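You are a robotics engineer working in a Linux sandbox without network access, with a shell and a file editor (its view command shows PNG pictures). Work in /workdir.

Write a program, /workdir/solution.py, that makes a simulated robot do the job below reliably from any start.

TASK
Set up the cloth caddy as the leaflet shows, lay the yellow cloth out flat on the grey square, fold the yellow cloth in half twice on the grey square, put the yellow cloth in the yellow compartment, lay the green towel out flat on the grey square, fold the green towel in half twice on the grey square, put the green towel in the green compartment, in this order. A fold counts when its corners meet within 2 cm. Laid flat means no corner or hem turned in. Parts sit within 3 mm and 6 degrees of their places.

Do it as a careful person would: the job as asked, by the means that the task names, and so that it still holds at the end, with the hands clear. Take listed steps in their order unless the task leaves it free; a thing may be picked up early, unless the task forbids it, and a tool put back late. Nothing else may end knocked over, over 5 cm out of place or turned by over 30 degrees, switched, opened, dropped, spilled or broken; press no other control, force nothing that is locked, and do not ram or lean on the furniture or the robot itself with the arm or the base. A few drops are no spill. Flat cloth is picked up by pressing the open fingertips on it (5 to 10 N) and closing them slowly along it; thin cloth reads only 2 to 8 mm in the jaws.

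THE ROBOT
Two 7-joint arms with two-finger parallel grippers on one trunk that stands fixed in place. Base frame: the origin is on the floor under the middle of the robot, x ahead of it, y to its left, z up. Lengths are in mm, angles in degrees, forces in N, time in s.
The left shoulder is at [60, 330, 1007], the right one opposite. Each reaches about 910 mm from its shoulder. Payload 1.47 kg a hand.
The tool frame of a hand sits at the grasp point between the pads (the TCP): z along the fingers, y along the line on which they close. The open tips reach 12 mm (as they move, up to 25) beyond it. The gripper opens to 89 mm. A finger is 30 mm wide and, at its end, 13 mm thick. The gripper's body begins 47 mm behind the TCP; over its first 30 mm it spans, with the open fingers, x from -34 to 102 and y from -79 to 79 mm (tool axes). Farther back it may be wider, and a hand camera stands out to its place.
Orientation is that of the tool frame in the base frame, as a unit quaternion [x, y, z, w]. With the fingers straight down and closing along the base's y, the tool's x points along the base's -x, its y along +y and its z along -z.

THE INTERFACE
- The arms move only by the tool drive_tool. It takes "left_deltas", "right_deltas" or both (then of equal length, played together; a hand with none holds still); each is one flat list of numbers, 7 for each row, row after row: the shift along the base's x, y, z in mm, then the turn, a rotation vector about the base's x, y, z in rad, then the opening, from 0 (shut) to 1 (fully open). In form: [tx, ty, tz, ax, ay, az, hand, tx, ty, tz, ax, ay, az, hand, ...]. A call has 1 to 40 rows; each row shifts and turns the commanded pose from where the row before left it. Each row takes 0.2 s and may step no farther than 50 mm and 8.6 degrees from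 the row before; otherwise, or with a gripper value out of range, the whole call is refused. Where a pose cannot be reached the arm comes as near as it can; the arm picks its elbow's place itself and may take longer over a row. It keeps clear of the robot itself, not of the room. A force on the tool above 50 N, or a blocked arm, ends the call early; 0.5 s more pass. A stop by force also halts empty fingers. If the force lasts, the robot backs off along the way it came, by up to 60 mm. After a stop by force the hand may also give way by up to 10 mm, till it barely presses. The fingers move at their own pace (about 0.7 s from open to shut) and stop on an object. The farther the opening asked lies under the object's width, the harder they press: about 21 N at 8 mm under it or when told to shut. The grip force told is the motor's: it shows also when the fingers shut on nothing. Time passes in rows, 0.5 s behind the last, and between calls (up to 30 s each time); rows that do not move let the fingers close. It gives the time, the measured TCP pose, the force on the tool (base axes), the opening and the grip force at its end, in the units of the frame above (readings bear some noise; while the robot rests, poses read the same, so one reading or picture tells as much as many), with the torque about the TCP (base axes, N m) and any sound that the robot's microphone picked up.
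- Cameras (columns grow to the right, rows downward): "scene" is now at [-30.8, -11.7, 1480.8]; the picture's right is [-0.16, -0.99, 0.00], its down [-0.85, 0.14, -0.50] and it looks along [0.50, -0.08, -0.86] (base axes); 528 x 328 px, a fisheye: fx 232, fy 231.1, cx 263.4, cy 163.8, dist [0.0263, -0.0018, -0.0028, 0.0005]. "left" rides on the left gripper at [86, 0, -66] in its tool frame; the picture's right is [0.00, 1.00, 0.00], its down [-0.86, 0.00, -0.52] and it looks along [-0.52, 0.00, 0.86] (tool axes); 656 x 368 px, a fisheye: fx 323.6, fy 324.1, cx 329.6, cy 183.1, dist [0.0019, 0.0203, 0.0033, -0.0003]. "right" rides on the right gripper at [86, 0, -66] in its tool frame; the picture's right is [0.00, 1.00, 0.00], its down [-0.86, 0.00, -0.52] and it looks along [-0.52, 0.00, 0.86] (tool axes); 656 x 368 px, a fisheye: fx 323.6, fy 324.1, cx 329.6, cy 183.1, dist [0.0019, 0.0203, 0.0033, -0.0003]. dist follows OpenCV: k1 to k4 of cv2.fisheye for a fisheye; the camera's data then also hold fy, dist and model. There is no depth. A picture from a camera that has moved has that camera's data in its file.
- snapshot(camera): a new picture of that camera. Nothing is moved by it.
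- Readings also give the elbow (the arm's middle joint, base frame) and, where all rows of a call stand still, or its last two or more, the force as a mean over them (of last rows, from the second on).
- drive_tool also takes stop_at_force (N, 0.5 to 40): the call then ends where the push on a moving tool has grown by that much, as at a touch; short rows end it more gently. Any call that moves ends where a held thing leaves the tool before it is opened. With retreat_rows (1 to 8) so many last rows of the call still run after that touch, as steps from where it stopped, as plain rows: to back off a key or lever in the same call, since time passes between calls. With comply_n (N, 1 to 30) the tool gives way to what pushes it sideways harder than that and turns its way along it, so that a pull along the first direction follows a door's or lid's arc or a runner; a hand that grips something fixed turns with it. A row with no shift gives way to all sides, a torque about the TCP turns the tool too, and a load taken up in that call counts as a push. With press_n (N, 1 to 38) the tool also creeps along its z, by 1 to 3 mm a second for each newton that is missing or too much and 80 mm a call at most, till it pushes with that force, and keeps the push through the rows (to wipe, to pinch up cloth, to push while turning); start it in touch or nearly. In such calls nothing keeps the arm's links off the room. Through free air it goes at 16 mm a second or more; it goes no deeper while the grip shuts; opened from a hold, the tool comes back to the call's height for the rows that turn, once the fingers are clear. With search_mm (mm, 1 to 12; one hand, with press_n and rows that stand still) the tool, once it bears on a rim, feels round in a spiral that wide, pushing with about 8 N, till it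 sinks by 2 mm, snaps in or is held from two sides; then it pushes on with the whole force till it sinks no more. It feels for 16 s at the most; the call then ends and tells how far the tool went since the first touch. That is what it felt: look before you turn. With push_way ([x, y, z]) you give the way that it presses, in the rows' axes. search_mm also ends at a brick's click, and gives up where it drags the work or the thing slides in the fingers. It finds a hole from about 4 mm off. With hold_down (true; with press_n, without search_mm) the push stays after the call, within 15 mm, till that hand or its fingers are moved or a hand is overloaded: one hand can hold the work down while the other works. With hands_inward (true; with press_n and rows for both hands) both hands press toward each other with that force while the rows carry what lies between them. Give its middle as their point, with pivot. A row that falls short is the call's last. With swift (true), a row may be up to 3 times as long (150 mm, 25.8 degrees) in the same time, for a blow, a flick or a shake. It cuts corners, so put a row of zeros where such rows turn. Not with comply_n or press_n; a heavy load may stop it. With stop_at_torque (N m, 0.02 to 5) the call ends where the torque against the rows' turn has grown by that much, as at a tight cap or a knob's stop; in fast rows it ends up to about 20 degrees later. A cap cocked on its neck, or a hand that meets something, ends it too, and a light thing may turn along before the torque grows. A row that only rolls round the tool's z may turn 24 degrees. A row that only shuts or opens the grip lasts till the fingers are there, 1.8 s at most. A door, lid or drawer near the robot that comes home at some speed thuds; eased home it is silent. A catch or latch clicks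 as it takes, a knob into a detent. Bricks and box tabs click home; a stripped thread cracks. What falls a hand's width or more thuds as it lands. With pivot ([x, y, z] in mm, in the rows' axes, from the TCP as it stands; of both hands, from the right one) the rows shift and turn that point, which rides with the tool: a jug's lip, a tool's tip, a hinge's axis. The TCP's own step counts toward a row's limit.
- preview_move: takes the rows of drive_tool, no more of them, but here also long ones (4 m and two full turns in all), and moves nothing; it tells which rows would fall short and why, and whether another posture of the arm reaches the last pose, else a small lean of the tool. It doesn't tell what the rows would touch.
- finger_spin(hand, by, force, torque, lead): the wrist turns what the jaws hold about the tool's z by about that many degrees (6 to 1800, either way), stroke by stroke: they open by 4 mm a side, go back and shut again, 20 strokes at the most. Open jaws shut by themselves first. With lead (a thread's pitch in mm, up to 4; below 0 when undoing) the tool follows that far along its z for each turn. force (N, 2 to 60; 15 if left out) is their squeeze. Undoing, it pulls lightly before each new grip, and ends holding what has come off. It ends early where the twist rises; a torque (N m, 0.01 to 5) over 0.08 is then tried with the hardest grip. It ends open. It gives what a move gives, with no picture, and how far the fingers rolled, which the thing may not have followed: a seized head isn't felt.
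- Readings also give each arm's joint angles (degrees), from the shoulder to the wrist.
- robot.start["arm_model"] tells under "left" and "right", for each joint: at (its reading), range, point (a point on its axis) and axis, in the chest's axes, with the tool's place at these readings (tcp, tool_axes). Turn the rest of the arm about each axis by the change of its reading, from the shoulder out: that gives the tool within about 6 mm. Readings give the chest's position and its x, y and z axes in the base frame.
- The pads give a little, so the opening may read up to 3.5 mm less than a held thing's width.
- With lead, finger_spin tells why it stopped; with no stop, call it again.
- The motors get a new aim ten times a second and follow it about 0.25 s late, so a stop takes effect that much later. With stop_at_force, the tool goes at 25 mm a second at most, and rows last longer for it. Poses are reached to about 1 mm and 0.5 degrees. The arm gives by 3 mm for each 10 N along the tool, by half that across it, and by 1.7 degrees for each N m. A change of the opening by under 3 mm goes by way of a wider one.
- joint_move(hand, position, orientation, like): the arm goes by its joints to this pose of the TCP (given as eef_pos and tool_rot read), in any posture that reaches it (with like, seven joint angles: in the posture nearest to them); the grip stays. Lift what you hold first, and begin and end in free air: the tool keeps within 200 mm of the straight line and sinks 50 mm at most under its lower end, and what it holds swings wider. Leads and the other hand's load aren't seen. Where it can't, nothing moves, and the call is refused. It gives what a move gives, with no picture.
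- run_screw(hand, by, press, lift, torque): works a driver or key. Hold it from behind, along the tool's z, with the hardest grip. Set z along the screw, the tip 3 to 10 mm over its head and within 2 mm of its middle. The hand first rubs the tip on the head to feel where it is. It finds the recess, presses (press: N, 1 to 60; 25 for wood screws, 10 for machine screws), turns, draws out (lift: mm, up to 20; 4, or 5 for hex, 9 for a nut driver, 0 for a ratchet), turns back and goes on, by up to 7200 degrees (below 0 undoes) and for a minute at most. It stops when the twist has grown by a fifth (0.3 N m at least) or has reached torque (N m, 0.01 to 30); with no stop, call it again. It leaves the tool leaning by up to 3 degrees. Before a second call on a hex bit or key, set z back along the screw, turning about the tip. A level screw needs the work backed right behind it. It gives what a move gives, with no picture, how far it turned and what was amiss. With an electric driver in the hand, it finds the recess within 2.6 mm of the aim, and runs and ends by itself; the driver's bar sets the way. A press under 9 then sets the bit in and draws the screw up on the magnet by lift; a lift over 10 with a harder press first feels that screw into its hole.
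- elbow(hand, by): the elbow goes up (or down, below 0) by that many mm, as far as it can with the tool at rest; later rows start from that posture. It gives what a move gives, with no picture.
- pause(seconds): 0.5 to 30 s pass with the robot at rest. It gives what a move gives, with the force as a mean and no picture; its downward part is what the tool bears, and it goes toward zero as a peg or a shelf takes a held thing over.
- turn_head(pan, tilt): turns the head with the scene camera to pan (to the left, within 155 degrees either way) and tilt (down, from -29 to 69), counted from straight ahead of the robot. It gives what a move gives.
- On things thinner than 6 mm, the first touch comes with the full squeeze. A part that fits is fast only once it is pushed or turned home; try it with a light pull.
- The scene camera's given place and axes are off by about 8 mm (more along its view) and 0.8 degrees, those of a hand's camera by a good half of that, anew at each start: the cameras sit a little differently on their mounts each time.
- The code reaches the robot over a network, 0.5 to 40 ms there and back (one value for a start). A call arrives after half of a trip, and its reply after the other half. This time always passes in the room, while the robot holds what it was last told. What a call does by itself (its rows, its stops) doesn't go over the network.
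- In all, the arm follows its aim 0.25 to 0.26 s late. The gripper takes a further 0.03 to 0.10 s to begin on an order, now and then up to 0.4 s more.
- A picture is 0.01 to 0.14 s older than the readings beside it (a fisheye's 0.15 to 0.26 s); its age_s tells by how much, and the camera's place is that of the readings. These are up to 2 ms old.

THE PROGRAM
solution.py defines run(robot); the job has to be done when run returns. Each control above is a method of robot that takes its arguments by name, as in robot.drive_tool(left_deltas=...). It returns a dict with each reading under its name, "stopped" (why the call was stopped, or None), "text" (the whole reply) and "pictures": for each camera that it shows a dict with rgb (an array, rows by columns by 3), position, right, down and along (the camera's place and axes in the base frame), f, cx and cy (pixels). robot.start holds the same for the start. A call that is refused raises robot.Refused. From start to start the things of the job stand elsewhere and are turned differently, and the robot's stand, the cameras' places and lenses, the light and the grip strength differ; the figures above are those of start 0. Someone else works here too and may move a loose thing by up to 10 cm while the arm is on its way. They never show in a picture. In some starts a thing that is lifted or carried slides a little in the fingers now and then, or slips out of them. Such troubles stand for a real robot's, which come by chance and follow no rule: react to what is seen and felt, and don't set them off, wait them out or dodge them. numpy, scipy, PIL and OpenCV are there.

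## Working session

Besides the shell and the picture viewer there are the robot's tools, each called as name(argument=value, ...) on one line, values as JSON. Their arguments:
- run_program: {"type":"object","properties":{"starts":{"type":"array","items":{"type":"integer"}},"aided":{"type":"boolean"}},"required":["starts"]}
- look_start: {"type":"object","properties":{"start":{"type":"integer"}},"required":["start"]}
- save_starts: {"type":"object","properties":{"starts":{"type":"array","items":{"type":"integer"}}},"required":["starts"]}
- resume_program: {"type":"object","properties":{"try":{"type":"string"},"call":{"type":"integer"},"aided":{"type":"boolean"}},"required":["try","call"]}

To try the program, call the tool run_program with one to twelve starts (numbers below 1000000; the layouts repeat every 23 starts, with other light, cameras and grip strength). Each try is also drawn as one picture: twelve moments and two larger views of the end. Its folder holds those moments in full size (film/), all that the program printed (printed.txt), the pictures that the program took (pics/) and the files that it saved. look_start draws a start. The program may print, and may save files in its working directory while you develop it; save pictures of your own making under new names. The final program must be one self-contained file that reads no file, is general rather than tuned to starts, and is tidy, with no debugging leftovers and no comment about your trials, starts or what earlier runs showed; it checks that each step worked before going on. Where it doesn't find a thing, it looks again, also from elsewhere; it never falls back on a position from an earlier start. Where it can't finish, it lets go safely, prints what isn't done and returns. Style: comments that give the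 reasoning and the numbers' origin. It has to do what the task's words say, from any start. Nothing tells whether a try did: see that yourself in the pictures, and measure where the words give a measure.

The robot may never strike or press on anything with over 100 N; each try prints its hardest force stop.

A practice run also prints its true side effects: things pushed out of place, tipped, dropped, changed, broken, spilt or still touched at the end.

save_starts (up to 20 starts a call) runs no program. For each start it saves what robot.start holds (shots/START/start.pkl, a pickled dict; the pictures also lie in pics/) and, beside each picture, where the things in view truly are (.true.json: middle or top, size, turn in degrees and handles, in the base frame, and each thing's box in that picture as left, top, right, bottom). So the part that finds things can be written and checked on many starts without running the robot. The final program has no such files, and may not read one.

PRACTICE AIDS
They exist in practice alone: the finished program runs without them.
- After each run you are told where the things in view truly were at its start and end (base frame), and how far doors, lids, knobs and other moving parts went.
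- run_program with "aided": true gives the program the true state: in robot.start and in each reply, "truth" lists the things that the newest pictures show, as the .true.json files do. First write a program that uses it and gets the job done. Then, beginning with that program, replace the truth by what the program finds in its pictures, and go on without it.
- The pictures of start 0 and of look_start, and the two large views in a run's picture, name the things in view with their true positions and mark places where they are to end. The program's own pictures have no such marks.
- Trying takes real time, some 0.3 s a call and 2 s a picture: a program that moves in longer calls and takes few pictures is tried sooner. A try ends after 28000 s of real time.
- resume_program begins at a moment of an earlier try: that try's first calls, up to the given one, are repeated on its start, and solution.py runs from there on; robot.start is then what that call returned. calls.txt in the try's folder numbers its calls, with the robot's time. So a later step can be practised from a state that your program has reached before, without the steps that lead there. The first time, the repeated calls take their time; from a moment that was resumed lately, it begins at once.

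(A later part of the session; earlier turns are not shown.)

```bash
cd /workdir/src; wc -l *.py; cat p4_cloth.py
```

```text
    14 m_caddy.py
    18 m_cloth.py
    42 m_ins.py
    77 m_scoop.py
    24 m_servo.py
   110 m_stow.py
   295 p1_motion.py
   191 p2_vision.py
   416 p3_caddy.py
   583 p4_cloth.py
   285 p5_fold.py
    55 x_stow.py
  2110 total


# ---------------------------------------------------------------- the cloths in pictures

CLOTH = 275                                 # the side of either cloth, measured in the pictures
THICK = {'yellow': 2.3, 'green': 4.5}       # what one layer reads when pinched, that is doubled and squeezed
PINCH = {'yellow': 46, 'green': 54}         # the least opening that gathers a safe ridge; the towel is stiffer
# For a scoop of two and of four layers: their height under a fingertip, the opening and the push.
SCOOP = {'yellow': {2: (3.2, 47, 15), 4: (2.9, 47, 15)}, 'green': {2: (7.2, 46, 9), 4: (13.6, 47, 15)}}
HAND_WIDTH = 160                            # across the open fingers' linkage
SEAM = 0.04                                 # a hem or fold on the cloth shows as a step in brightness of 4 % a mm
SLANT = 50                                  # the bearing across the cloth when it is folded once


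def outline_of(mask, grid):
    """Points 1 mm apart round the mask, counterclockwise."""
    line = max(cv2.findContours(mask.astype(np.uint8), cv2.RETR_EXTERNAL, cv2.CHAIN_APPROX_NONE)[0], key=cv2.contourArea)
    points = grid.xy(line[:, 0])
    if cross(points, np.roll(points, -1, 0)).sum() < 0:
        points = points[::-1]
    points = ndi.gaussian_filter1d(points, 1.0, axis=0, mode='wrap')
    points = np.vstack([points, points[:1]])
    run = np.r_[0, np.cumsum(norm(np.diff(points, axis=0)))]
    return np.stack([np.interp(np.arange(run[-1]), run, xy) for xy in points.T], 1)


def line_through(points):
    """A point on the best line, its direction from the first point on, and the scatter about it."""
    middle = points.mean(0)
    _, spread, axes = np.linalg.svd(points - middle, full_matrices=False)
    return middle, axes[0] * np.sign(axes[0] @ (points[-1] - points[0])), spread[1] / np.sqrt(len(points))


@dataclass
class Corner:
    tip: np.ndarray
    inward: np.ndarray
    index: int          # along the outline
    doubt: float        # about 2 for a true corner of the cloth, 8 for a mere bulge
    angle: float = 0


def corners_of(outline, leg=26):
    """Where the outline bends sharply. A true corner is square and pointed and has straight legs."""
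    before, after = np.roll(outline, 10, 0) - outline, np.roll(outline, -10, 0) - outline
    bend = 180 - np.degrees(np.arctan2(cross(after, before), (before * after).sum(1))) % 360
    corners = []
    for i in np.flatnonzero((bend > 40) & (bend == ndi.maximum_filter1d(bend, 17, mode='wrap'))):
        (p, d, rough), (q, e, rough_too) = (line_through(outline.take(i + way * np.arange(4, leg), 0, mode='wrap')) for way in (-1, 1))
        angle = (bearing(d) - bearing(e)) % 360
        if 25 < angle < 150:
            tip = p + d * cross(q - p, e) / cross(d, e)
            blunt = norm(outline - tip).min()
            corners.append(Corner(tip, unit(d + e), i, abs(angle - 90) / 15 + blunt / 1.2 + max(rough, rough_too) / 0.4, angle))
    return corners


def brightness_steps(view, grid, z):
    """By what part of itself the brightness changes in a mm."""
    light = np.log(cv2.GaussianBlur(view.plan(view.rgb[..., 1], grid, z).astype(np.float32), (0, 0), 1.2) + 8)
    return np.hypot(ndi.sobel(light, 0), ndi.sobel(light, 1)) / 8


class Shape:
    """What a picture from above shows of a cloth whose edges lie at height z."""

    def __init__(self, view, grid, mask, z):
        self.outline = outline_of(mask, grid)
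        self.centre, self.cover = grid.middle(mask), mask.sum() / CLOTH ** 2
        # The outermost points: far left, far right, near right and near left.
        self.turn = wrap(oblong(self.outline)[3], 90)
        self.quad = np.array([self.outline[np.argmax(self.outline @ heading(self.turn + way))] for way in (45, -45, -135, 135)])
        self.sides = norm(self.quad - np.roll(self.quad, -1, 0))
        self.fill = mask.sum() / cv2.contourArea(self.quad.astype(np.float32))
        steps = brightness_steps(view, grid, z) * ndi.binary_erosion(mask, iterations=5)
        self.seams, self.depths = grid.points[steps > SEAM], ndi.distance_transform_edt(mask)[steps > SEAM]
        self.corners = corners_of(self.outline)
        for corner in self.corners:
            near = norm(grid.points - corner.tip - 22 * corner.inward) < 26
            corner.doubt += abs(corner.angle - 90) / 15 + np.clip((np.sort(steps[near])[-40] - 0.018) * 60, 0, 2.5)
        for p in cv2.approxPolyDP(cv2.convexHull(self.outline.astype(np.float32)), 7, True)[:, 0]:
            if all(norm(corner.tip - p) > 30 for corner in self.corners):
                self.corners.append(self.bulge(np.argmin(norm(self.outline - p))))
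        self.image, self.grid, self.mask = view.plan(view.rgb, grid, z), grid, mask  #D

    def bulge(self, i):
        along = self.outline[(i + 18) % len(self.outline)] - self.outline[i - 18]
        return Corner(self.outline[i], unit(vec(-along[1], along[0])), i, 8)

    def edge(self, p, way):
        """Where the line from p along way leaves the cloth."""
        near = np.abs(cross(self.outline - p, way)) < 1.5
        return p + way * ((self.outline[near] - p) @ way).max()

    def side(self, way):
        """The middle of the edge that faces about the bearing way, and the bearing that it truly faces."""
        ends = [self.outline[np.argmax(self.outline @ heading(way + turn))] for turn in (-45, 45)]
        way += wrap(bearing(ends[1] - ends[0]) - 90 - way)
        return self.edge(np.mean(ends, 0), heading(way)), way

    def blunt(self):
        """The outermost points that are no true corners."""
        return [p for p in self.quad if not any(norm(corner.tip - p) < 10 and 60 < corner.angle < 108 for corner in self.corners)]

    def flat(self):
        """A corner turned in leaves a blunt one, and a hem turned in takes 4 % or more of the area."""
        return not self.blunt() and self.cover > 0.965 and 0.96 < self.fill < 1.06 and self.sides.min() > 0.93 * CLOTH and len(self.seams) < 400

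    def save(self, tag, marks={}):  #D
        im = self.image[..., ::-1].copy(); px = lambda p: tuple(int(x) for x in ((self.grid.centre - p[:2]) / self.grid.mm + self.grid.half)[::-1])  #D
        for p in self.outline[::4]: im[px(p)[::-1]] = (255, 0, 0)  #D
        for c in self.corners: cv2.circle(im, px(c.tip), 3, (0, 0, 255), 1); cv2.putText(im, '%.1f/%d' % (c.doubt, c.angle), (px(c.tip)[0] + 6, px(c.tip)[1] - 6), 0, 0.42, (255, 255, 255), 1)  #D
        for h, p in marks.items(): cv2.putText(im, h[0].upper(), (px(p)[0] - 5, px(p)[1] + 5), 0, 0.6, (255, 0, 255), 2)  #D
        self.tag = tag; cv2.imwrite(f'top{tag}.png', im)  #D


# ---------------------------------------------------------------- handling a cloth

def leaning_to_reach(hand, p, yaw):
    """Beyond 695 from the shoulder, each degree of lean gains some 4 mm."""
    return attitude(yaw, np.clip((radius(hand, p) - 695) / 4, 0, 40), azimuth(hand, p))


def within_wrist(hand, p, yaw):
    middle = 180 + azimuth(hand, p)
    return np.clip(yaw, middle - 165, middle + 165)


def clearance(places):
    """How far each hand's place is from the other's arm, seen from above."""
    gaps = []
    for hand in BOTH:
        arm, other = places[hand][:2] - SHOULDER[hand], places[OTHER[hand]][:2] - SHOULDER[hand]
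        gaps.append(norm(other - arm * np.clip(other @ arm / (arm @ arm), 0, 1)))
    return min(gaps)


def squaring(corners):
    """The side of the square (+1 far, -1 near) for the hem between two corners, and each hand's turn to lay it there.

    The hem stays on the side of the cloth where it is now, so that no hand turns far.
    """
    hem = corners[L].tip - corners[R].tip
    way, turn = 1 if cross(corners[L].inward + corners[R].inward, hem) < 0 else -1, wrap(90 - bearing(hem))
    return way, {hand: turn + np.clip(wrap(bearing(vec(-way, -SIDE[hand])) - bearing(corner.inward) - turn), -50, 50)
                 for hand, corner in corners.items()}


def wishes_for(corners):
    """The ridges are best gathered along the hems that are to hang down."""
    way, twists = squaring(corners)
    return {hand: dict(ridge=-SIDE[hand] * way * 45, twist=twists[hand]) for hand in BOTH}


class Cloth:
    """One cloth on its way from its heap to its compartment."""

    def __init__(self, arms, colour, square, caddy):
        self.arms, self.colour, self.square, self.caddy = arms, colour, square, caddy
        self.jaw, self.thick = PINCH[colour], THICK[colour]
        self.place = None           # where it should be now
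        self.shunned = vec(0, 0)    # points to the side whose corners are the worse ones to take, longer the worse
        self.gripped = {}           # the bearing of each held corner's middle line, counted from the hand's yaw
        self.turn_over = False      # whether the next spread is to lay it on its other face
        self.tag = ''; self.cap = 1e9  #D

    # -- looking

    def shown(self, view, grid, z):
        """Where its colour shows, leaving out the caddy, whose floor has the same."""
        return (view.plan(view.colourness(self.colour), grid, z) > 0.5) & ~self.caddy.covers(grid.points, 5)

    def patches(self, view, grid, z):
        """The patches of its colour, largest first, without the leaflet that stands behind the square."""
        found = grid.blobs(self.shown(view, grid, z), 3000, 1.3 * CLOTH ** 2)
        return sorted((blob for blob in found if grid.middle(blob)[0] < self.square[0] + 270), key=lambda blob: -blob.sum())

    def view_of(self, p, height):
        # From a little nearer than p, so that the open fingers hide nothing of a flat cloth.
        hand = min(BOTH, key=lambda hand: radius(hand, p))
        short = max(0, radius(hand, p) - 680)
        view = self.arms.look(hand, p - (25, 0) - short * heading(azimuth(hand, p)), height, 180, np.degrees(short / height))
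        for hand in BOTH:
            self.arms.untwist(hand)
        return view

    def look(self, layers=1):
        def guesses():
            if self.place is not None:
                yield self.place
            for scene in scene_views(self.arms):
                grid = Grid(self.square, (330, 750), 3)
                yield from (grid.middle(blob) for blob in self.patches(scene, grid, 15)[:3])

        z = self.thick * (layers - 0.5)
        for guess in guesses():
            for _ in range(3):
                view, grid = self.view_of(guess, 410 if layers < 4 else 330), Grid(guess, 270)
                found = self.patches(view, grid, z)
                if not found:
                    break
                shape = Shape(view, grid, ndi.binary_fill_holes(found[0]), z)
                if norm(shape.centre - guess) < 70:
                    self.place = shape.centre
                    shape.save(f'{self.arms.shots:03d}{self.tag}'); log('look', shape.tag, 't', self.arms.last['time'], 'cover', shape.cover, 'centre', shape.centre, 'sides', shape.sides, 'fill', shape.fill, 'seams', len(shape.seams), 'oblong', vec(*oblong(shape.outline)[1:]))  #D
                    return shape
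                guess = shape.centre
        raise Failed(f'the {self.colour} cloth was not found on the table')

    def unmoved(self, shape):
        """Whether the right hand, now close above the cloth, still sees it within 8 of its outline."""
        view, grid = self.arms.view(R), Grid(self.arms.p[R], 130, 2)

        def area(outline):
            pixels = ((grid.centre - outline) / grid.mm + grid.half)[:, ::-1].astype(np.int32)
            return cv2.fillPoly(np.zeros(grid.points.shape[:2], np.uint8), [cv2.convexHull(pixels)], 1)

        # A crease stands up to 30 high, and from so near it seems to lie farther out.
        raised = view.eye[:2] + (shape.outline - view.eye[:2]) * view.eye[2] / (view.eye[2] - 30)
        white = view.plan(view.whiteness(), grid, 0)
        bare = white > 0.5 * np.percentile(white, 98)
        wrong = (self.shown(view, grid, 0) & ~ndi.binary_dilation(area(np.vstack([shape.outline, raised])), iterations=4)
                 | bare & ndi.binary_erosion(area(shape.outline), iterations=6))
        log('  unmoved', wrong.sum())  #D
        return wrong.sum() * grid.mm ** 2 < 400

    def within_reach(self, hand, corner):
        """A finger beside the pinch takes 40 of room; leaning, the hand gets 775 from its shoulder."""
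        p = corner.tip + 32 * corner.inward
        return radius(hand, p) < 775 and not self.caddy.covers(p, 42)

    def on_square(self, shape, tips=0):
        return np.abs(shape.outline - self.square).max() < SQUARE + tips

    # -- pinching and letting go

    def pinch(self, poses, jaw, heap=9, force=7):
        """Presses the open fingers on the cloth at {hand: (p, a)}, closes them slowly and lifts a little."""
        arms = self.arms

        def at_height(z):
            # A leaning finger, 30 wide, touches with its corner first.
            return {hand: (*tips_at(at(p, z + 15 * np.sin(np.radians(norm(a[1:])))), a), jaw) for hand, (p, a) in poses.items()}

        arms.path([at_height(90), at_height(heap)])
        arms.path([at_height(-10)], stop_at_force=3)
        arms.jaw.update(dict.fromkeys(poses, 0))
        widths = (*[jaw] * 3 * (len(poses) - 1), *np.arange(jaw - 9, 8, -11.5), 0, 0)
        arms.rows(dict.fromkeys(poses, [[0] * 6 + [width / FULL_OPENING] for width in widths]), press_n=force, push_way=[0, 0, -1])
        stopped = arms.last['stopped']
        o = [arms.opening(hand) for hand in poses]; z = [arms.place(hand)[2] for hand in poses]; f = [arms.last[hand + '_ft_force'][2] for hand in poses]  #D
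        arms.lift_off(poses, 10, force)
        log('  pinch', *poses, jaw, 'z', np.array(z), np.array([arms.place(hand)[2] for hand in poses]), 'f', f, 'open', o, [arms.opening(hand) for hand in poses])  #D
        return not stopped and all(arms.holds(hand) for hand in poses)

    def corner_pose(self, hand, corner, jaw, ridge=0, twist=0):
        """Where and how to pinch a corner, with both fingers just inside its two hems.

        ridge is the wanted angle of the gathered ridge to the corner's middle line, and twist the
        turn that the hand is to make afterwards. They give way to the arm's reach and the wrist's stop.
        """
        inward, choices = bearing(corner.inward), []
        for angle in range(-45, 46, 15):
            p = corner.tip + sum(heading(inward + k) * max(16, 3 + (jaw / 2 + 6) * abs(np.sin(np.radians(angle - k)))) for k in (-45, 45))
            if not corner.angle:
                p = corner.tip + 36 * corner.inward
            out = azimuth(hand, p) + wrap(inward + angle - azimuth(hand, p), 180)
            lean = lean_to_reach(hand, p, out)      # only along the ridge, or one finger would not touch
            for flip in (0, 180):
                wound = wrap(inward + angle + flip - azimuth(hand, p) - 180)
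< truncated lines 285-341 >
...fts the cloth clear and lays it down in a trail across the square, which brings out corners.

        True if the hand still holds it. The corner's middle line is turned along the trail, so that it fans out.
        """
        arms = self.arms
        yaw = arms.a[hand][0] - 90 - bearing(self.held(hand).inward)
        yaw = 180 - SIDE[hand] * 35 + np.clip(wrap(yaw - 180 + SIDE[hand] * 35), -125, 125)

        def pose(y, z, lean, way):
            # The trail runs away from the caddy; the fingers lean away from their shoulder, for reach.
            return {hand: (at(self.square + (-45, y), z), attitude(yaw, lean, -SIDE[hand] * way))}

        first = at(0.7 * arms.p[hand][:2] + 0.3 * (self.square - (45, 0)), 300)
        arms.path([{hand: (first, attitude((arms.a[hand][0] + yaw) / 2, 20, azimuth(hand, first)))},
                   pose(-60, 390, 30, 70), pose(-135, 385, 40, 70)])
        self.place = self.square + (-45, 30)
        if not arms.holds(hand):
            return False
        arms.path([pose(-80, 320, 40, 70), pose(10, 215, 30, 80), pose(115, 80, 30, 80), pose(180, 45, 25, 90)], step=45)
        return arms.holds(hand)

    def put_down(self):
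        """Frees both hands after a step that went wrong, without letting the cloth fall."""
        arms = self.arms
        holding = [hand for hand in BOTH if arms.holds(hand)]
        if holding and arms.p[holding[0]][2] > 100:
            spare = OTHER[holding[0]]
            arms.path([{spare: (None, None, 54)}, {spare: PARK[spare]}])
            self.trail(holding[0])
        self.let_go(BOTH)

    # -- laying it flat

    def doubt(self, shape, corner):
        side = np.clip((corner.tip - shape.centre) @ unit(self.shunned) / 100, -0.8, 0.8)
        return min(corner.doubt + norm(self.shunned) * side, 8.5)

    def best_pair(self, shape):
        """Two corners, one for each hand, that seem to be the ends of one hem, or None."""
        choices = []
        for left, right in permutations(shape.corners, 2):
            corners, apart, way = {L: left, R: right}, norm(left.tip - right.tip), unit(left.tip - right.tip)
            far = max(radius(hand, c.tip + 32 * c.inward) for hand, c in corners.items())
            if not (105 < apart < 1.17 * CLOTH and way[1] > -0.25 and self.within_reach(L, left) and self.within_reach(R, right)):
                continue
            i, j = sorted((left.index, right.index))
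            arcs = shape.outline[i:j], np.vstack([shape.outline[j:], shape.outline[:i]])
            crooked = min(np.abs(cross(arc - left.tip, way)).max() for arc in arcs)
            between = abs(wrap(bearing(left.inward) - bearing(right.inward)))
            doubts = sorted(self.doubt(shape, corner) for corner in (left, right))
            cost = (doubts[0] + 0.7 * doubts[1] + min(crooked / 9, 3) + abs(between - 90) / 22
                    + min(shape.cover, 1) * abs(apart - CLOTH) / 18 + max(0, far - 715) / 25 + 0.7 * (1 - way[1]))
            choices.append((cost, corners))
        cost, corners = min(choices, key=lambda choice: choice[0], default=(np.inf, None))
        return corners if cost < 17 else None

    def take_pair(self, corners):
        """Pinches both corners or, if the right one is in the left hand's way or slips off, another in its stead."""
        arms, wishes = self.arms, wishes_for(corners)
        poses = {hand: self.corner_pose(hand, corners[hand], self.jaw, **wishes[hand]) for hand in BOTH}
        right = poses[R][0]
        crowded = clearance({L: poses[L][0], R: right}) < HAND_WIDTH
        arms.path([{L: self.hover(*poses[L], self.jaw), R: PARK[R] if crowded else self.hover(*poses[R], self.jaw)}])
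        if not self.take_corner(L, corners[L], **wishes[L]):
            return False
        if not crowded and self.take_corner(R, corners[R], **wishes[R]):
            return True
        # The left hand swings its corner round the other one, till there is room for the right.
        arm = arms.p[L][:2] - right
        for part in np.linspace(0, 1, 11):
            to = right + max(0.92 * norm(arm), HAND_WIDTH + 45) * heading(bearing(arm) + part * wrap(90 - bearing(arm)))
            if clearance({L: to, R: right}) > HAND_WIDTH + 40:
                break
        a = leaning_to_reach(L, to, arms.a[L][0] + part * wishes[L]['twist']) + attitude(0, 15, -90)
        arms.path([{R: (at(arms.p[R], max(arms.p[R][2], 200)), None, self.jaw)}])
        arms.move(L, at(to, 60), a, step=25)
        return self.take_partner(7) or self.trail_and_take_partner()

    def take_partner(self, worst):
        """While the left hand holds a corner, the right one looks for the other end of a hem and takes it."""
        arms, left, z = self.arms, self.held(L), self.thick / 2
        spot = self.square + (-25, min(arms.p[L][1] - self.square[1] - 180, 100))
        arms.move(R, *camera_over(spot, 410), FULL_OPENING, wait=3)
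        view, grid = arms.view(R), Grid(spot, 300)
        found = self.patches(view, grid, z)
        if not found:
            return False
        shape = Shape(view, grid, ndi.binary_fill_holes(found[0]), z)

        def cost(corner):
            p = corner.tip + 32 * corner.inward
            if not self.within_reach(R, corner) or clearance({L: arms.p[L], R: p}) < HAND_WIDTH + 3:
                return np.inf
            # The pinch has gathered up some 20 of the hem.
            return (min(corner.doubt, 8) + min(abs(norm(corner.tip - left.tip) - (CLOTH - 20)) / 25, 3)
                    + max(0, radius(R, p) - 715) / 25)

        right = min(shape.corners, key=cost)
        shape.save(f'{arms.shots:03d}_p', {L: arms.p[L], R: right.tip + 32 * right.inward}); log('  partner', shape.tag, cost(right), norm(right.tip - left.tip))  #D
        return cost(right) < worst and self.take_corner(R, right, **wishes_for({L: left, R: right})[R])

    def trail_and_take_partner(self):
        self.arms.path([{R: (at(self.arms.p[R], max(self.arms.p[R][2], 150)),)}, {R: PARK[R]}])
        log('  trail')  #D
        return self.trail(L) and self.take_partner(20)

    def take_one(self, hand, shape, cost):
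        """Pinches the point of the outline that costs least and is within reach."""
        corners = shape.corners + [shape.bulge(i) for i in range(0, len(shape.outline), 25)]
        corners = [corner for corner in corners if self.within_reach(hand, corner)]
        if not corners:
            raise Failed(f'the {self.colour} cloth is out of reach')
        # Corners near the table's front edge, which is 40 short of the square's, come last.
        corner = min(corners, key=lambda c: cost(c) + 20 * (c.tip[0] < self.square[0] - 185)
                     + max(0, radius(hand, c.tip + 32 * c.inward) - 755) / 3)
        shape.save(shape.tag, {hand: corner.tip + 32 * corner.inward})  #D
        self.shunned = vec(0, 0)
        self.arms.path([{OTHER[hand]: PARK[OTHER[hand]]}])
        return self.take_corner(hand, corner)

    def pulled_taut(self, waypoint, force=1.5):
        """Parts the hands till the cloth between them is taut, and returns how far they are apart."""
        for hand in BOTH:
            self.arms.sync(hand)
        self.arms.path([waypoint], stop_at_force=force)
        return norm(self.arms.place(L) - self.arms.place(R))

    def spread(self, heaped):
        """Hangs the cloth up by the two held corners and lays it on the square. False if it is still in the hands."""
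        arms, shunned, self.shunned = self.arms, self.shunned, vec(0, 0)
        way, twists = squaring({hand: self.held(hand) for hand in BOTH})
        yaws = {hand: within_wrist(hand, self.square + (100 * way, 110 * SIDE[hand]), arms.a[hand][0] + twists[hand]) for hand in BOTH}
        width = norm(arms.p[L] - arms.p[R])
        if heaped:
            # Pulled open low over the table first: if the corners are opposite ones, it stays spread out.
            along, middle = unit((arms.p[L] - arms.p[R])[:2]), (arms.p[L] + arms.p[R])[:2] / 2
            room = 160 - abs(along[0]) * CLOTH / 2
            middle = vec(np.clip(middle[0], self.square[0] - 20 - room, self.square[0] - 20 + room),
                         max(middle[1], self.square[1] - 160 + along[1] * CLOTH / 2))

            def low(width):
                places = {hand: middle + SIDE[hand] * along * width / 2 for hand in BOTH}
                return {hand: (at(p, 75), leaning_to_reach(hand, p, arms.a[hand][0]) + attitude(0, 8, -90 * SIDE[hand]))
                        for hand, p in places.items()}

            arms.path([low(width)])
            width = self.pulled_taut(low(CLOTH), 2)
            log('  low', width)  #D
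            if width > CLOTH - 6:
                arms.rise(BOTH, -35)
                return False

        def both(x, z, width, lean, apart):
            # Leaning apart at the top keeps the wrists clear of each other.
            return {hand: (at(self.square + (x, SIDE[hand] * width / 2), z),
                           attitude(yaws[hand], lean, 0) + attitude(0, apart, -90 * SIDE[hand])) for hand in BOTH}

        arms.path([{hand: (arms.p[hand] + 100 * UP,) for hand in BOTH}, both(-25, 340, min(width - 8, CLOTH - 50), 10, 15)])
        width = self.pulled_taut(both(-25, 340, CLOTH + 8, 10, 15)) - 5
        log('  way', way, 'stretched', width, arms.opening(L), arms.opening(R))  #D
        if not (arms.holds(L) and arms.holds(R)) or width > CLOTH - 3:
            return False
        if self.turn_over:
            way, self.turn_over = -way, False
            log('  turned over')  #D
        end, apart = way * (CLOTH / 2 - 14) - 8, np.clip((175 - width) / 3, 0, 15)

        def before_end(by, z, down=0):
            x = end - way * by
            return both(x, z, width, (1 - down) * max(15, (x + 105) / 9) + down * way * 12, (1 - down) * 12 + down * apart)

        # One swift swing out and back: the lower hem flies outward and lands, and the rest is drawn off it.
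        arms.path([before_end(130, CLOTH + 58)], wait=3)
        swing = ((170, CLOTH + 58), (250, CLOTH + 53), (290, CLOTH + 28), (240, CLOTH - 42), (160, CLOTH - 132, 0.4),
                 (95, 68, 0.8), (60, 48, 1), (30, 42, 1), (0, 38, 1))
        arms.path([before_end(*point) for point in swing], step=140, turn=20, swift=True, wait=1)
        # Corners that were just let go are the likeliest to be creased: better take the other two next.
        self.place, self.shunned = self.square, vec(way * (1 + max(way * shunned[0], 0)), 0)
        if apart > 4 or max(arms.p[hand][2] for hand in BOTH) > 52:
            return False
        if way < 0:
            arms.path([both(end - 4, 35, width, 0, 0)], step=10)
        self.unpinch({hand: vec(0, 0.3 * SIDE[hand] * self.jaw) for hand in BOTH}, self.jaw + 2)
        return True

    def drag_in(self, shape):
        """Drags the cloth onto the square by one corner, which also draws it out."""
        arms = self.arms
        hand = L if shape.centre[1] > self.square[1] - 130 else R
        if self.take_one(hand, shape, lambda corner: self.doubt(shape, corner) - norm(corner.tip - shape.centre) / 200):
            to = self.square + (-15, 10) + 125 * unit(self.square - (35, 0) - shape.centre)
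            yaw = arms.a[hand][0] + np.clip(wrap(bearing(shape.centre - to) - bearing(self.held(hand).inward)), -60, 60)
            a = leaning_to_reach(hand, to, within_wrist(hand, to, yaw))
            arms.path([{hand: (arms.p[hand] + 15 * UP,)}, {hand: (at(to, 45), a)}], step=35)
            self.place = to + 110 * unit(shape.centre - to)
        self.let_go([hand])

    def iron(self, shape, corner):
        """A corner that was pinched double keeps its crease and stands up. It is swept outward and pressed flat."""
        arms, out = self.arms, unit(corner - shape.centre)
        tip = shape.edge(oblong(shape.outline)[0], out)
        hand = min(BOTH, key=lambda hand: radius(hand, tip))
        a = leaning_to_reach(hand, tip, easy_yaw(hand, tip, bearing(out), 90))

        def closeup(tag):  #D
            way = bearing(out); b = attitude(within_wrist(hand, tip, easy_yaw(hand, tip, way + 90, 180)))  #D
            arms.path([{OTHER[hand]: PARK[OTHER[hand]], hand: (*tips_at(at(tip, 90), b), FULL_OPENING)}, {hand: tips_at(at(tip, 16), b)}], wait=3)  #D
            cv2.imwrite(f'peek{arms.shots:03d}{tag}.png', arms.view(hand).rgb[..., ::-1]); arms.rise([hand], 100)  #D
        closeup('knot')  #D
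        arms.path([{hand: self.hover(tip, a, 0), OTHER[hand]: PARK[OTHER[hand]]}])
        # The fingertips pass 3 above the cloth, so that they meet nothing but the flap.
        height = arms.feel(hand, at(tip - 28 * out, 3), a, 3) + 3
        arms.settle(hand, *tips_at(at(tip - 28 * out, height), a))
        arms.move(hand, *tips_at(at(tip + 2 * out, height), a), step=4)
        arms.press(hand, 20, 15)
        arms.lift_off([hand], 100, 20)
        closeup('unknot')  #D

    def astray(self, shape):
        return np.any(np.abs(shape.centre - self.square) > (115, 130))

    def lay_flat(self, shape=None):
        covers = []
        for count in range(25):
            shape = shape or self.look()
            if shape.flat() and self.on_square(shape):
                self.turn_over = False
                log('FLAT', self.colour, self.arms.last['time'])  #D
                return shape
            if self.arms.last['time'] > self.cap: break  #D
            covers.append(shape.cover)
            if self.astray(shape):
                self.tag = '_d'  #D
                self.drag_in(shape)
            elif len(covers) > 1 and min(covers[-2:]) > 0.94 and len(shape.blunt()) == 1 and len(shape.seams) < 400:
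                # A corner that is still turned in after a good spread will not fall open by itself.
                self.tag = '_k'  #D
                self.iron(shape, shape.blunt()[0])
                # If that doesn't help, the flap lies underneath.
                covers, self.turn_over = [0], True
            else:
                # A pack (a quarter of the area) has all its corners in one place, and must hang by one first.
                stuck = shape.cover < 0.29 or len(covers) > 2 and max(covers[-3:]) < 0.66 and covers[-1] < covers[-3] + 0.08
                pair = None if stuck else self.best_pair(shape)
                self.tag = '_s'  #D
                if pair:
                    shape.save(shape.tag, {h: c.tip + 32 * c.inward for h, c in pair.items()})  #D
                    taken = self.take_pair(pair)
                else:
                    covers = []
                    taken = (self.take_one(L, shape, lambda corner: self.doubt(shape, corner) - norm(corner.tip - shape.centre) / 40)
                             and self.trail_and_take_partner())
                if not (taken and self.spread(shape.cover < 0.7)):
                    self.tag = '_x'  #D
                    self.put_down()
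            shape = None
        raise Failed(f'the {self.colour} cloth could not be laid flat')
```

```bash
cd /workdir/src; cat p5_fold.py
```

```text
    # -- folding

    def neat(self, shape, layers):
        """Whether it is folded to so many layers with its corners together, and lies as it was laid.

        Corners that are 20 apart either show as a seam or make the outline 10 too large, as one
        half grows by what the other loses.
        """
        _, length, width, turn = oblong(shape.outline)
        excess = vec(length - CLOTH * 2 / layers, width - CLOTH / 2) - 2 * self.thick
        # The top layer's hem may show, but at the loose corners only within the 2 cm allowed.
        loose = shape.quad[(shape.quad - shape.centre) @ heading(SLANT + 45 * (layers == 4)) > 40]
        at_corner = norm(shape.seams[:, None] - loose).min(1, initial=np.inf) < 50
        seams = (shape.depths > np.where(at_corner, 19, 42)).sum()
        log('  neat', layers, excess, shape.cover * CLOTH ** 2 / (length * width), seams)  #D
        return (np.all((excess > -16) & (excess < 10)) and shape.cover * CLOTH ** 2 > 0.9 * length * width
                and seams < 30 and abs(wrap(turn - SLANT - 90, 360 / layers)) < 25)

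    def fold_once(self, shape):
        """Both hands lift the cloth by the ends of the crease and lay it down as it hangs, hem on hem.

        It is laid at a slant, so that the right hand reaches both ends of the strip.
        """
        arms, quad, half = self.arms, shape.quad, CLOTH / 2
        along = unit(quad[0] + quad[3] - quad[1] - quad[2])
        places = {hand: shape.edge(quad.mean(0), SIDE[hand] * along) - 18 * SIDE[hand] * along for hand in BOTH}
        a = attitude(bearing(along))
        arms.path([{hand: self.hover(places[hand], a, self.jaw) for hand in BOTH}], wait=1)
        if not (self.unmoved(shape) and self.pinch({hand: (places[hand], a) for hand in BOTH}, self.jaw)):
            return False

        def both(middle, z, width, turn=0, lean=0):
            return {hand: (at(middle + SIDE[hand] * heading(90 + turn) * width / 2, z), attitude(90 + turn, lean, turn))
                    for hand in BOTH}

        middle, width = (places[L] + places[R]) / 2, norm(places[L] - places[R])
        if not arms.path([both(middle, half + 48, width - 3)], step=30):
            return False
        width = self.pulled_taut(both(middle, half + 48, width + 20)) - 4
        # A little nearer than the square's middle, for reach, and to the left, to keep the hand off the caddy.
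        self.place = self.square + (-17, 14)
        self.shunned = -4 * heading(SLANT)      # the crease, should it have to be opened again

        def before_end(by, z):
            return both(self.place + (by + 12 - CLOTH / 4) * heading(SLANT), z, width, SLANT, 35)

        if not (arms.path([before_end(half + 72, half + 42)], step=35, wait=3) and arms.holds(L) and arms.holds(R)):
            return False
        log('  hang', arms.opening(L), arms.opening(R))  #D
        # Swiftly, so that both hems trail and land together, and neither turns under.
        swing = ((half + 52, half + 22), (half - 15, half - 28), (70, 65), (35, 45), (12, 39), (0, 38))
        if not arms.path([before_end(*point) for point in swing], step=140, turn=20, swift=True, wait=1):
            return False
        # Drawn back half open, the upper fingers stroke the gathered ridge down flat.
        arms.grip(BOTH, 27)
        return arms.path([before_end(-38, 42), before_end(-52, 110)], step=20)

    def scoop(self, shape, edge, way, step, jaw, push):
        """The right hand takes all layers by the edge that faces the bearing way.

        The inner finger holds them down while the outer one, on the table, pushes the edge up against it.
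        """
        arms, inward = self.arms, at(-heading(way), 0)
        yaw, hinge = easy_yaw(R, edge, way + 90, 180), np.cross(inward, UP)

        def pose(width, up):
            # Tilted by the step so that both fingers bear; their middles are 13 farther apart than their pads.
            inner = at(edge, step + up) + (jaw - 4) * inward
            level = tips_at(inner - width / 2 * inward, attitude(yaw))
            return {R: (*swung(level, inner, hinge, np.degrees(step / (max(width, 26) + 13))), width)}

        def sunk():
            return arms.p[R][2] - pose(jaw, 0)[R][0][2]

        arms.path([{**pose(jaw, 80), L: PARK[L]}], wait=1)
        if not self.unmoved(shape):
            return False
        arms.path([pose(jaw, step + 12)])
        arms.path([pose(jaw, -12)], stop_at_force=3)
        for _ in range(4):
            # The torque tells how the push is shared: -1 if all is on the outer finger, +1 on the inner one.
            arms.press(R, push, 3)
            force = np.array(arms.last['right_ft_force'])
            torque = 1000 * np.array(arms.last['right_wrist_torque']) + np.cross(TIP * UP, force)
            share = torque @ hinge / max(force[2], 3) / (jaw / 2 + 6)
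            log('   bears', step, 'off', share)  #D
            if abs(share) < 0.5:
                break
            lower = sunk()
            step += 1.3 * np.clip(share, -1, 1)
            arms.path([pose(jaw, lower + 1)], press_n=push, push_way=[0, 0, -1])
        closing = [pose(width, sunk()) for width in np.linspace(jaw, 4 * self.thick, 7)[1:]]
        arms.path(closing + [{R: (None, None, 0)}], wait=1, press_n=push, push_way=[0, 0, -1])
        o = arms.opening(R); self.shot('scoop')  #D
        arms.lift_off([R], 6, push)
        log('  scoop', jaw, 'open', o, arms.opening(R))  #D
        # No more than a doubled layer's reading means that the lower ones were missed.
        return arms.opening(R) > 1.12 * self.thick

    def shot(self, tag, hand=R):  #D
        cv2.imwrite(f'peek{self.arms.shots:03d}{tag}.png', self.arms.view(hand).rgb[..., ::-1])  #D

    def fold_again(self, shape, step, jaw, push):
        """Carries the strip's far end over to its near end, on an arc about the crease."""
        arms, lean = self.arms, 45
        (start, back), (goal, way) = shape.side(SLANT - 90), shape.side(SLANT + 90)
        if not self.scoop(shape, start, back, step, jaw, push):
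            return False
        # Aimed two thicknesses beyond, which the outer layer loses on its way round the inner one.
        first = start - (jaw - 4) * heading(back)
        last = goal - (jaw - 4 - 2 * self.thick) * heading(way) + 2 * heading(SLANT)
        yaw, (cos, sin) = easy_yaw(R, start, back + 90, 180), heading(lean)
        low = 4 + 2 * self.thick + 14 * sin

        def pose(angle):
            part, up = (1 - heading(angle)[0]) / 2, 0.38 * norm(last - first) * heading(angle)[1]
            a = attitude(yaw + part * wrap(way - back - 180), lean * min(1, angle / 135), way + 180)
            return {R: tips_at(at(first + part * (last - first), low + up), a)}

        self.place = goal - CLOTH / 4 * heading(way)
        if not (arms.path([pose(angle) for angle in range(15, 181, 15)], step=20, wait=2) and arms.holds(R)):
            return False
        log('  over', arms.opening(R)); self.shot('over')  #D
        # Only the upper finger opens, and strokes the end down flat as the hand draws back.
        out, p, held = at(heading(way), 0), arms.p[R], arms.opening(R)
        widths = np.linspace(held, 12 + 3.5 * self.thick + held / 3, 4)[1:]
        arms.path([{R: (p + (width - held) / 2 * (sin * UP - cos * out), None, width)} for width in widths], wait=3)
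        self.shot('open')  #D
        p = arms.p[R]
        arms.path([{R: (p + 50 * out + 8 * UP,)}, {R: (p + 70 * out + 30 * UP,)}, {R: (p + 90 * out + 80 * UP, None, 70)}], step=12)
        return True

    # -- carrying the folded pack

    def take_pack(self, shape, step, jaw, push):
        """Lifts the pack by its first crease, till it hangs. Returns the length that hangs, or None.

        Hung this way round, the second crease keeps the layers from sliding on one another.
        """
        arms, (edge, way) = self.arms, shape.side(SLANT - 180)
        if not self.scoop(shape, edge, way, step, jaw, push):
            return None
        length, a = CLOTH / 2 - 12 - jaw / 2, attitude(way + 270, 12, way + 180)
        peel = ((20, 55), (60, length + 30), (60, length + 80))
        lifted = arms.path([{R: tips_at(at(edge - (jaw - 4 + by) * heading(way), z), a)} for by, z in peel], step=20)
        return length if lifted and arms.holds(R) else None

    def draw_in(self, length):
        """Draws the hanging pack over the wall into its compartment: never pushed, it can't buckle."""
        arms, centre, way = self.arms, self.caddy.compartment(self.colour), self.caddy.turn + 90

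        def pose(by, z):
            return {R: tips_at(at(centre + by * heading(way), z), attitude(way + 90, 12, way))}

        over = [pose(150, length + 25), pose(INNER - 0.35 * length, WALL + 0.6 * length)]
        down = [pose(INNER - 0.8 * length, WALL + 0.1 * length), pose(CLOTH / 4 - length, FLOOR + 3 * self.thick + 8)]
        if not (arms.path([pose(150, length + 80)], step=30, wait=2) and arms.holds(R)):
            return False
        self.shot('hang'); self.shot('hangscene', 'scene')  #D
        if not (arms.path(over, step=20) and arms.path(down, step=5, stop_at_force=6)):
            return False
        log('  laid', arms.opening(R)); self.shot('laid')  #D
        # Squeezed layers swell to more than twice their reading, and must not stay wedged between the fingers.
        arms.path([{R: (None, None, width)} for width in (26, 38, 46)], wait=2)
        arms.rise([R], 90, step=15)
        return True

    def stowed(self):
        """Seen from above, all of the cloth has to be within the rim, with no fold across its middle."""
        centre = self.caddy.compartment(self.colour)
        view, grid = self.arms.look(R, centre, 280), Grid(centre, 140)
        cv2.imwrite(f'peek{self.arms.shots:03d}stowed.png', view.rgb[..., ::-1])  #D
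        off = np.abs((grid.points - centre) @ np.c_[heading(self.caddy.turn), heading(self.caddy.turn + 90)]).max(-1)
        blobs = grid.blobs(view.plan(view.colourness(self.colour), grid, WALL) > 0.5, 5000)
        reach = max((off[blob].max() for blob in blobs if off[blob].min() < 20), default=np.inf)
        seams = (brightness_steps(view, grid, FLOOR + 3 * self.thick)[off < 32] > SEAM).sum()
        log('  stowed', reach, seams)  #D
        return reach < INNER - 3 and seams < 30

    def stow(self, shape, *scoop):
        self.caddy = find_caddy(self.arms, self.caddy)
        length = self.take_pack(shape, *scoop)
        if length is None:
            return False
        if self.draw_in(length) and self.stowed():
            return True
        if self.arms.last["time"] > self.cap - 150: raise Failed("capped in stow")  #D
        self.fetch_back()
        return False

    def fetch_back(self):
        """Takes what did not land well out of the compartment again, and lays it on the square."""
        arms = self.arms
        arms.rise([R], 60)
        if not arms.holds(R):
            self.caddy = find_caddy(arms, self.caddy)
            p = self.caddy.compartment(self.colour)
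            self.pinch({R: (p, attitude(180 + self.caddy.turn))}, self.jaw, WALL)
        if arms.holds(R):
            arms.move(R, at(arms.p[R], 330), attitude(180, 20, azimuth(R, arms.p[R])), step=25)
            self.gripped = {}
            self.trail(R)
        self.let_go([R])

    def peek(self, shape, tag):  #D
        arms = self.arms; w = 285; a = attitude(w, 18, w); c = shape.outline[np.argmax(shape.outline @ heading(95))]  #D
        arms.path([{L: (at(c - 85 * heading(w), 180) - rotation(a).apply(CAMERA), a, FULL_OPENING), R: PARK[R]}, {L: (at(c - 85 * heading(w), 100) - rotation(a).apply(CAMERA), a)}], wait=3)  #D
        self.shot(tag, L); arms.rise([L], 100)  #D

    # -- the whole way

    def put_away(self):
        """Each look decides the next step: on if the last one worked, again if it left the cloth as it was, else anew."""
        layers, shape, misses = 1, None, 0
        for _ in range(24):
            if self.arms.last["time"] > self.cap + 30: break  #D
            if layers == 1:
                worked = self.fold_once(self.lay_flat(shape))
            else:
                # A scoop that missed has pushed the lowest layer back, so the next one reaches farther in.
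                step, jaw, push = SCOOP[self.colour][layers]
                worked = (self.fold_again if layers == 2 else self.stow)(shape, step, jaw + (0, 6, -3, 10)[misses], push)
            log('STEP', self.colour, layers, worked, self.arms.last['time'])  #D
            if worked and layers == 4:
                return
            if worked:
                layers, misses = 2 * layers, 0
            else:
                self.put_down()
                misses += 1
            self.tag = {1: '', 2: 'fold1', 4: 'fold2'}[layers]  #D
            shape = self.look(layers)
            if layers == 4 and worked: self.peek(shape, 'corner')  #D
            # A corner's very tip may lie over the edge; a pack, once folded there, may be taken from anywhere.
            placed = self.on_square(shape, 10) or layers == 4 and not worked
            if layers == 1 or not (self.neat(shape, layers) and placed and misses < layers):
                if layers == 4:
                    # A pack falls open when it is lifted by the top one of its four loose corners.
                    self.shunned = -4 * heading(SLANT + 45)
                layers, misses = 1, 0
        raise Failed(f'the {self.colour} cloth could not be folded and put away')


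# ---------------------------------------------------------------- the job

def let_go_safely(arms, square):
    """Lowers whatever a hand still holds onto the square, till it touches, and opens the hand."""
    for hand in BOTH:
        if square is not None and arms.holds(hand):
            p = square + (-60, 70 * SIDE[hand])
            arms.path([{OTHER[hand]: (None, None, FULL_OPENING)}, {OTHER[hand]: PARK[OTHER[hand]]}])
            arms.path([{hand: (at(arms.p[hand], max(arms.p[hand][2], 150)),)}, {hand: (at(p, 150),)}], step=25)
            arms.move(hand, at(p, 32), stop_at_force=3)
            arms.grip([hand], 60)
    arms.rise(BOTH, 80)


def run(robot):
    arms, square = Arms(robot), None
    to_do = ['the divider', 'the yellow peg', 'the green peg', 'the yellow cloth', 'the green towel']
    try:
        square = survey(arms)
        # The leaflet's order: the divider, then each peg into the socket at the compartment of its colour.
        caddy = set_divider(arms, find_caddy(arms), square)
        to_do.pop(0)
        log('DIVIDER done', arms.last['time'])  #D
        for colour in END:
            caddy = set_peg(arms, colour, caddy, square)
            to_do.pop(0)
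            log('PEG done', colour, arms.last['time'])  #D
        for colour in END:
            cloth = Cloth(arms, colour, square, caddy)
            cloth.cap = 1020; log('VARIANT')  #D
            cloth.put_away()
            caddy = cloth.caddy
            to_do.pop(0)
    except (Failed, robot.Refused) as trouble:
        print(f'Stopped: {trouble}. Not done: {", ".join(to_do)}.')
        log('FAILED', trouble)  #D
        let_go_safely(arms, square)
    arms.path([{hand: (*PARK[hand], FULL_OPENING) for hand in BOTH}])
    log('END', arms.last['time']); arms.view('scene'); log([(n, t.get('centre'), t.get('tilt'), t.get('yaw')) for n, t in arms.truth.items() if 'peg' in n or n in ('divider', 'cloth caddy')])  #D
    if not to_do:
        print('The caddy is set up, and both cloths lie folded in their compartments.')
```

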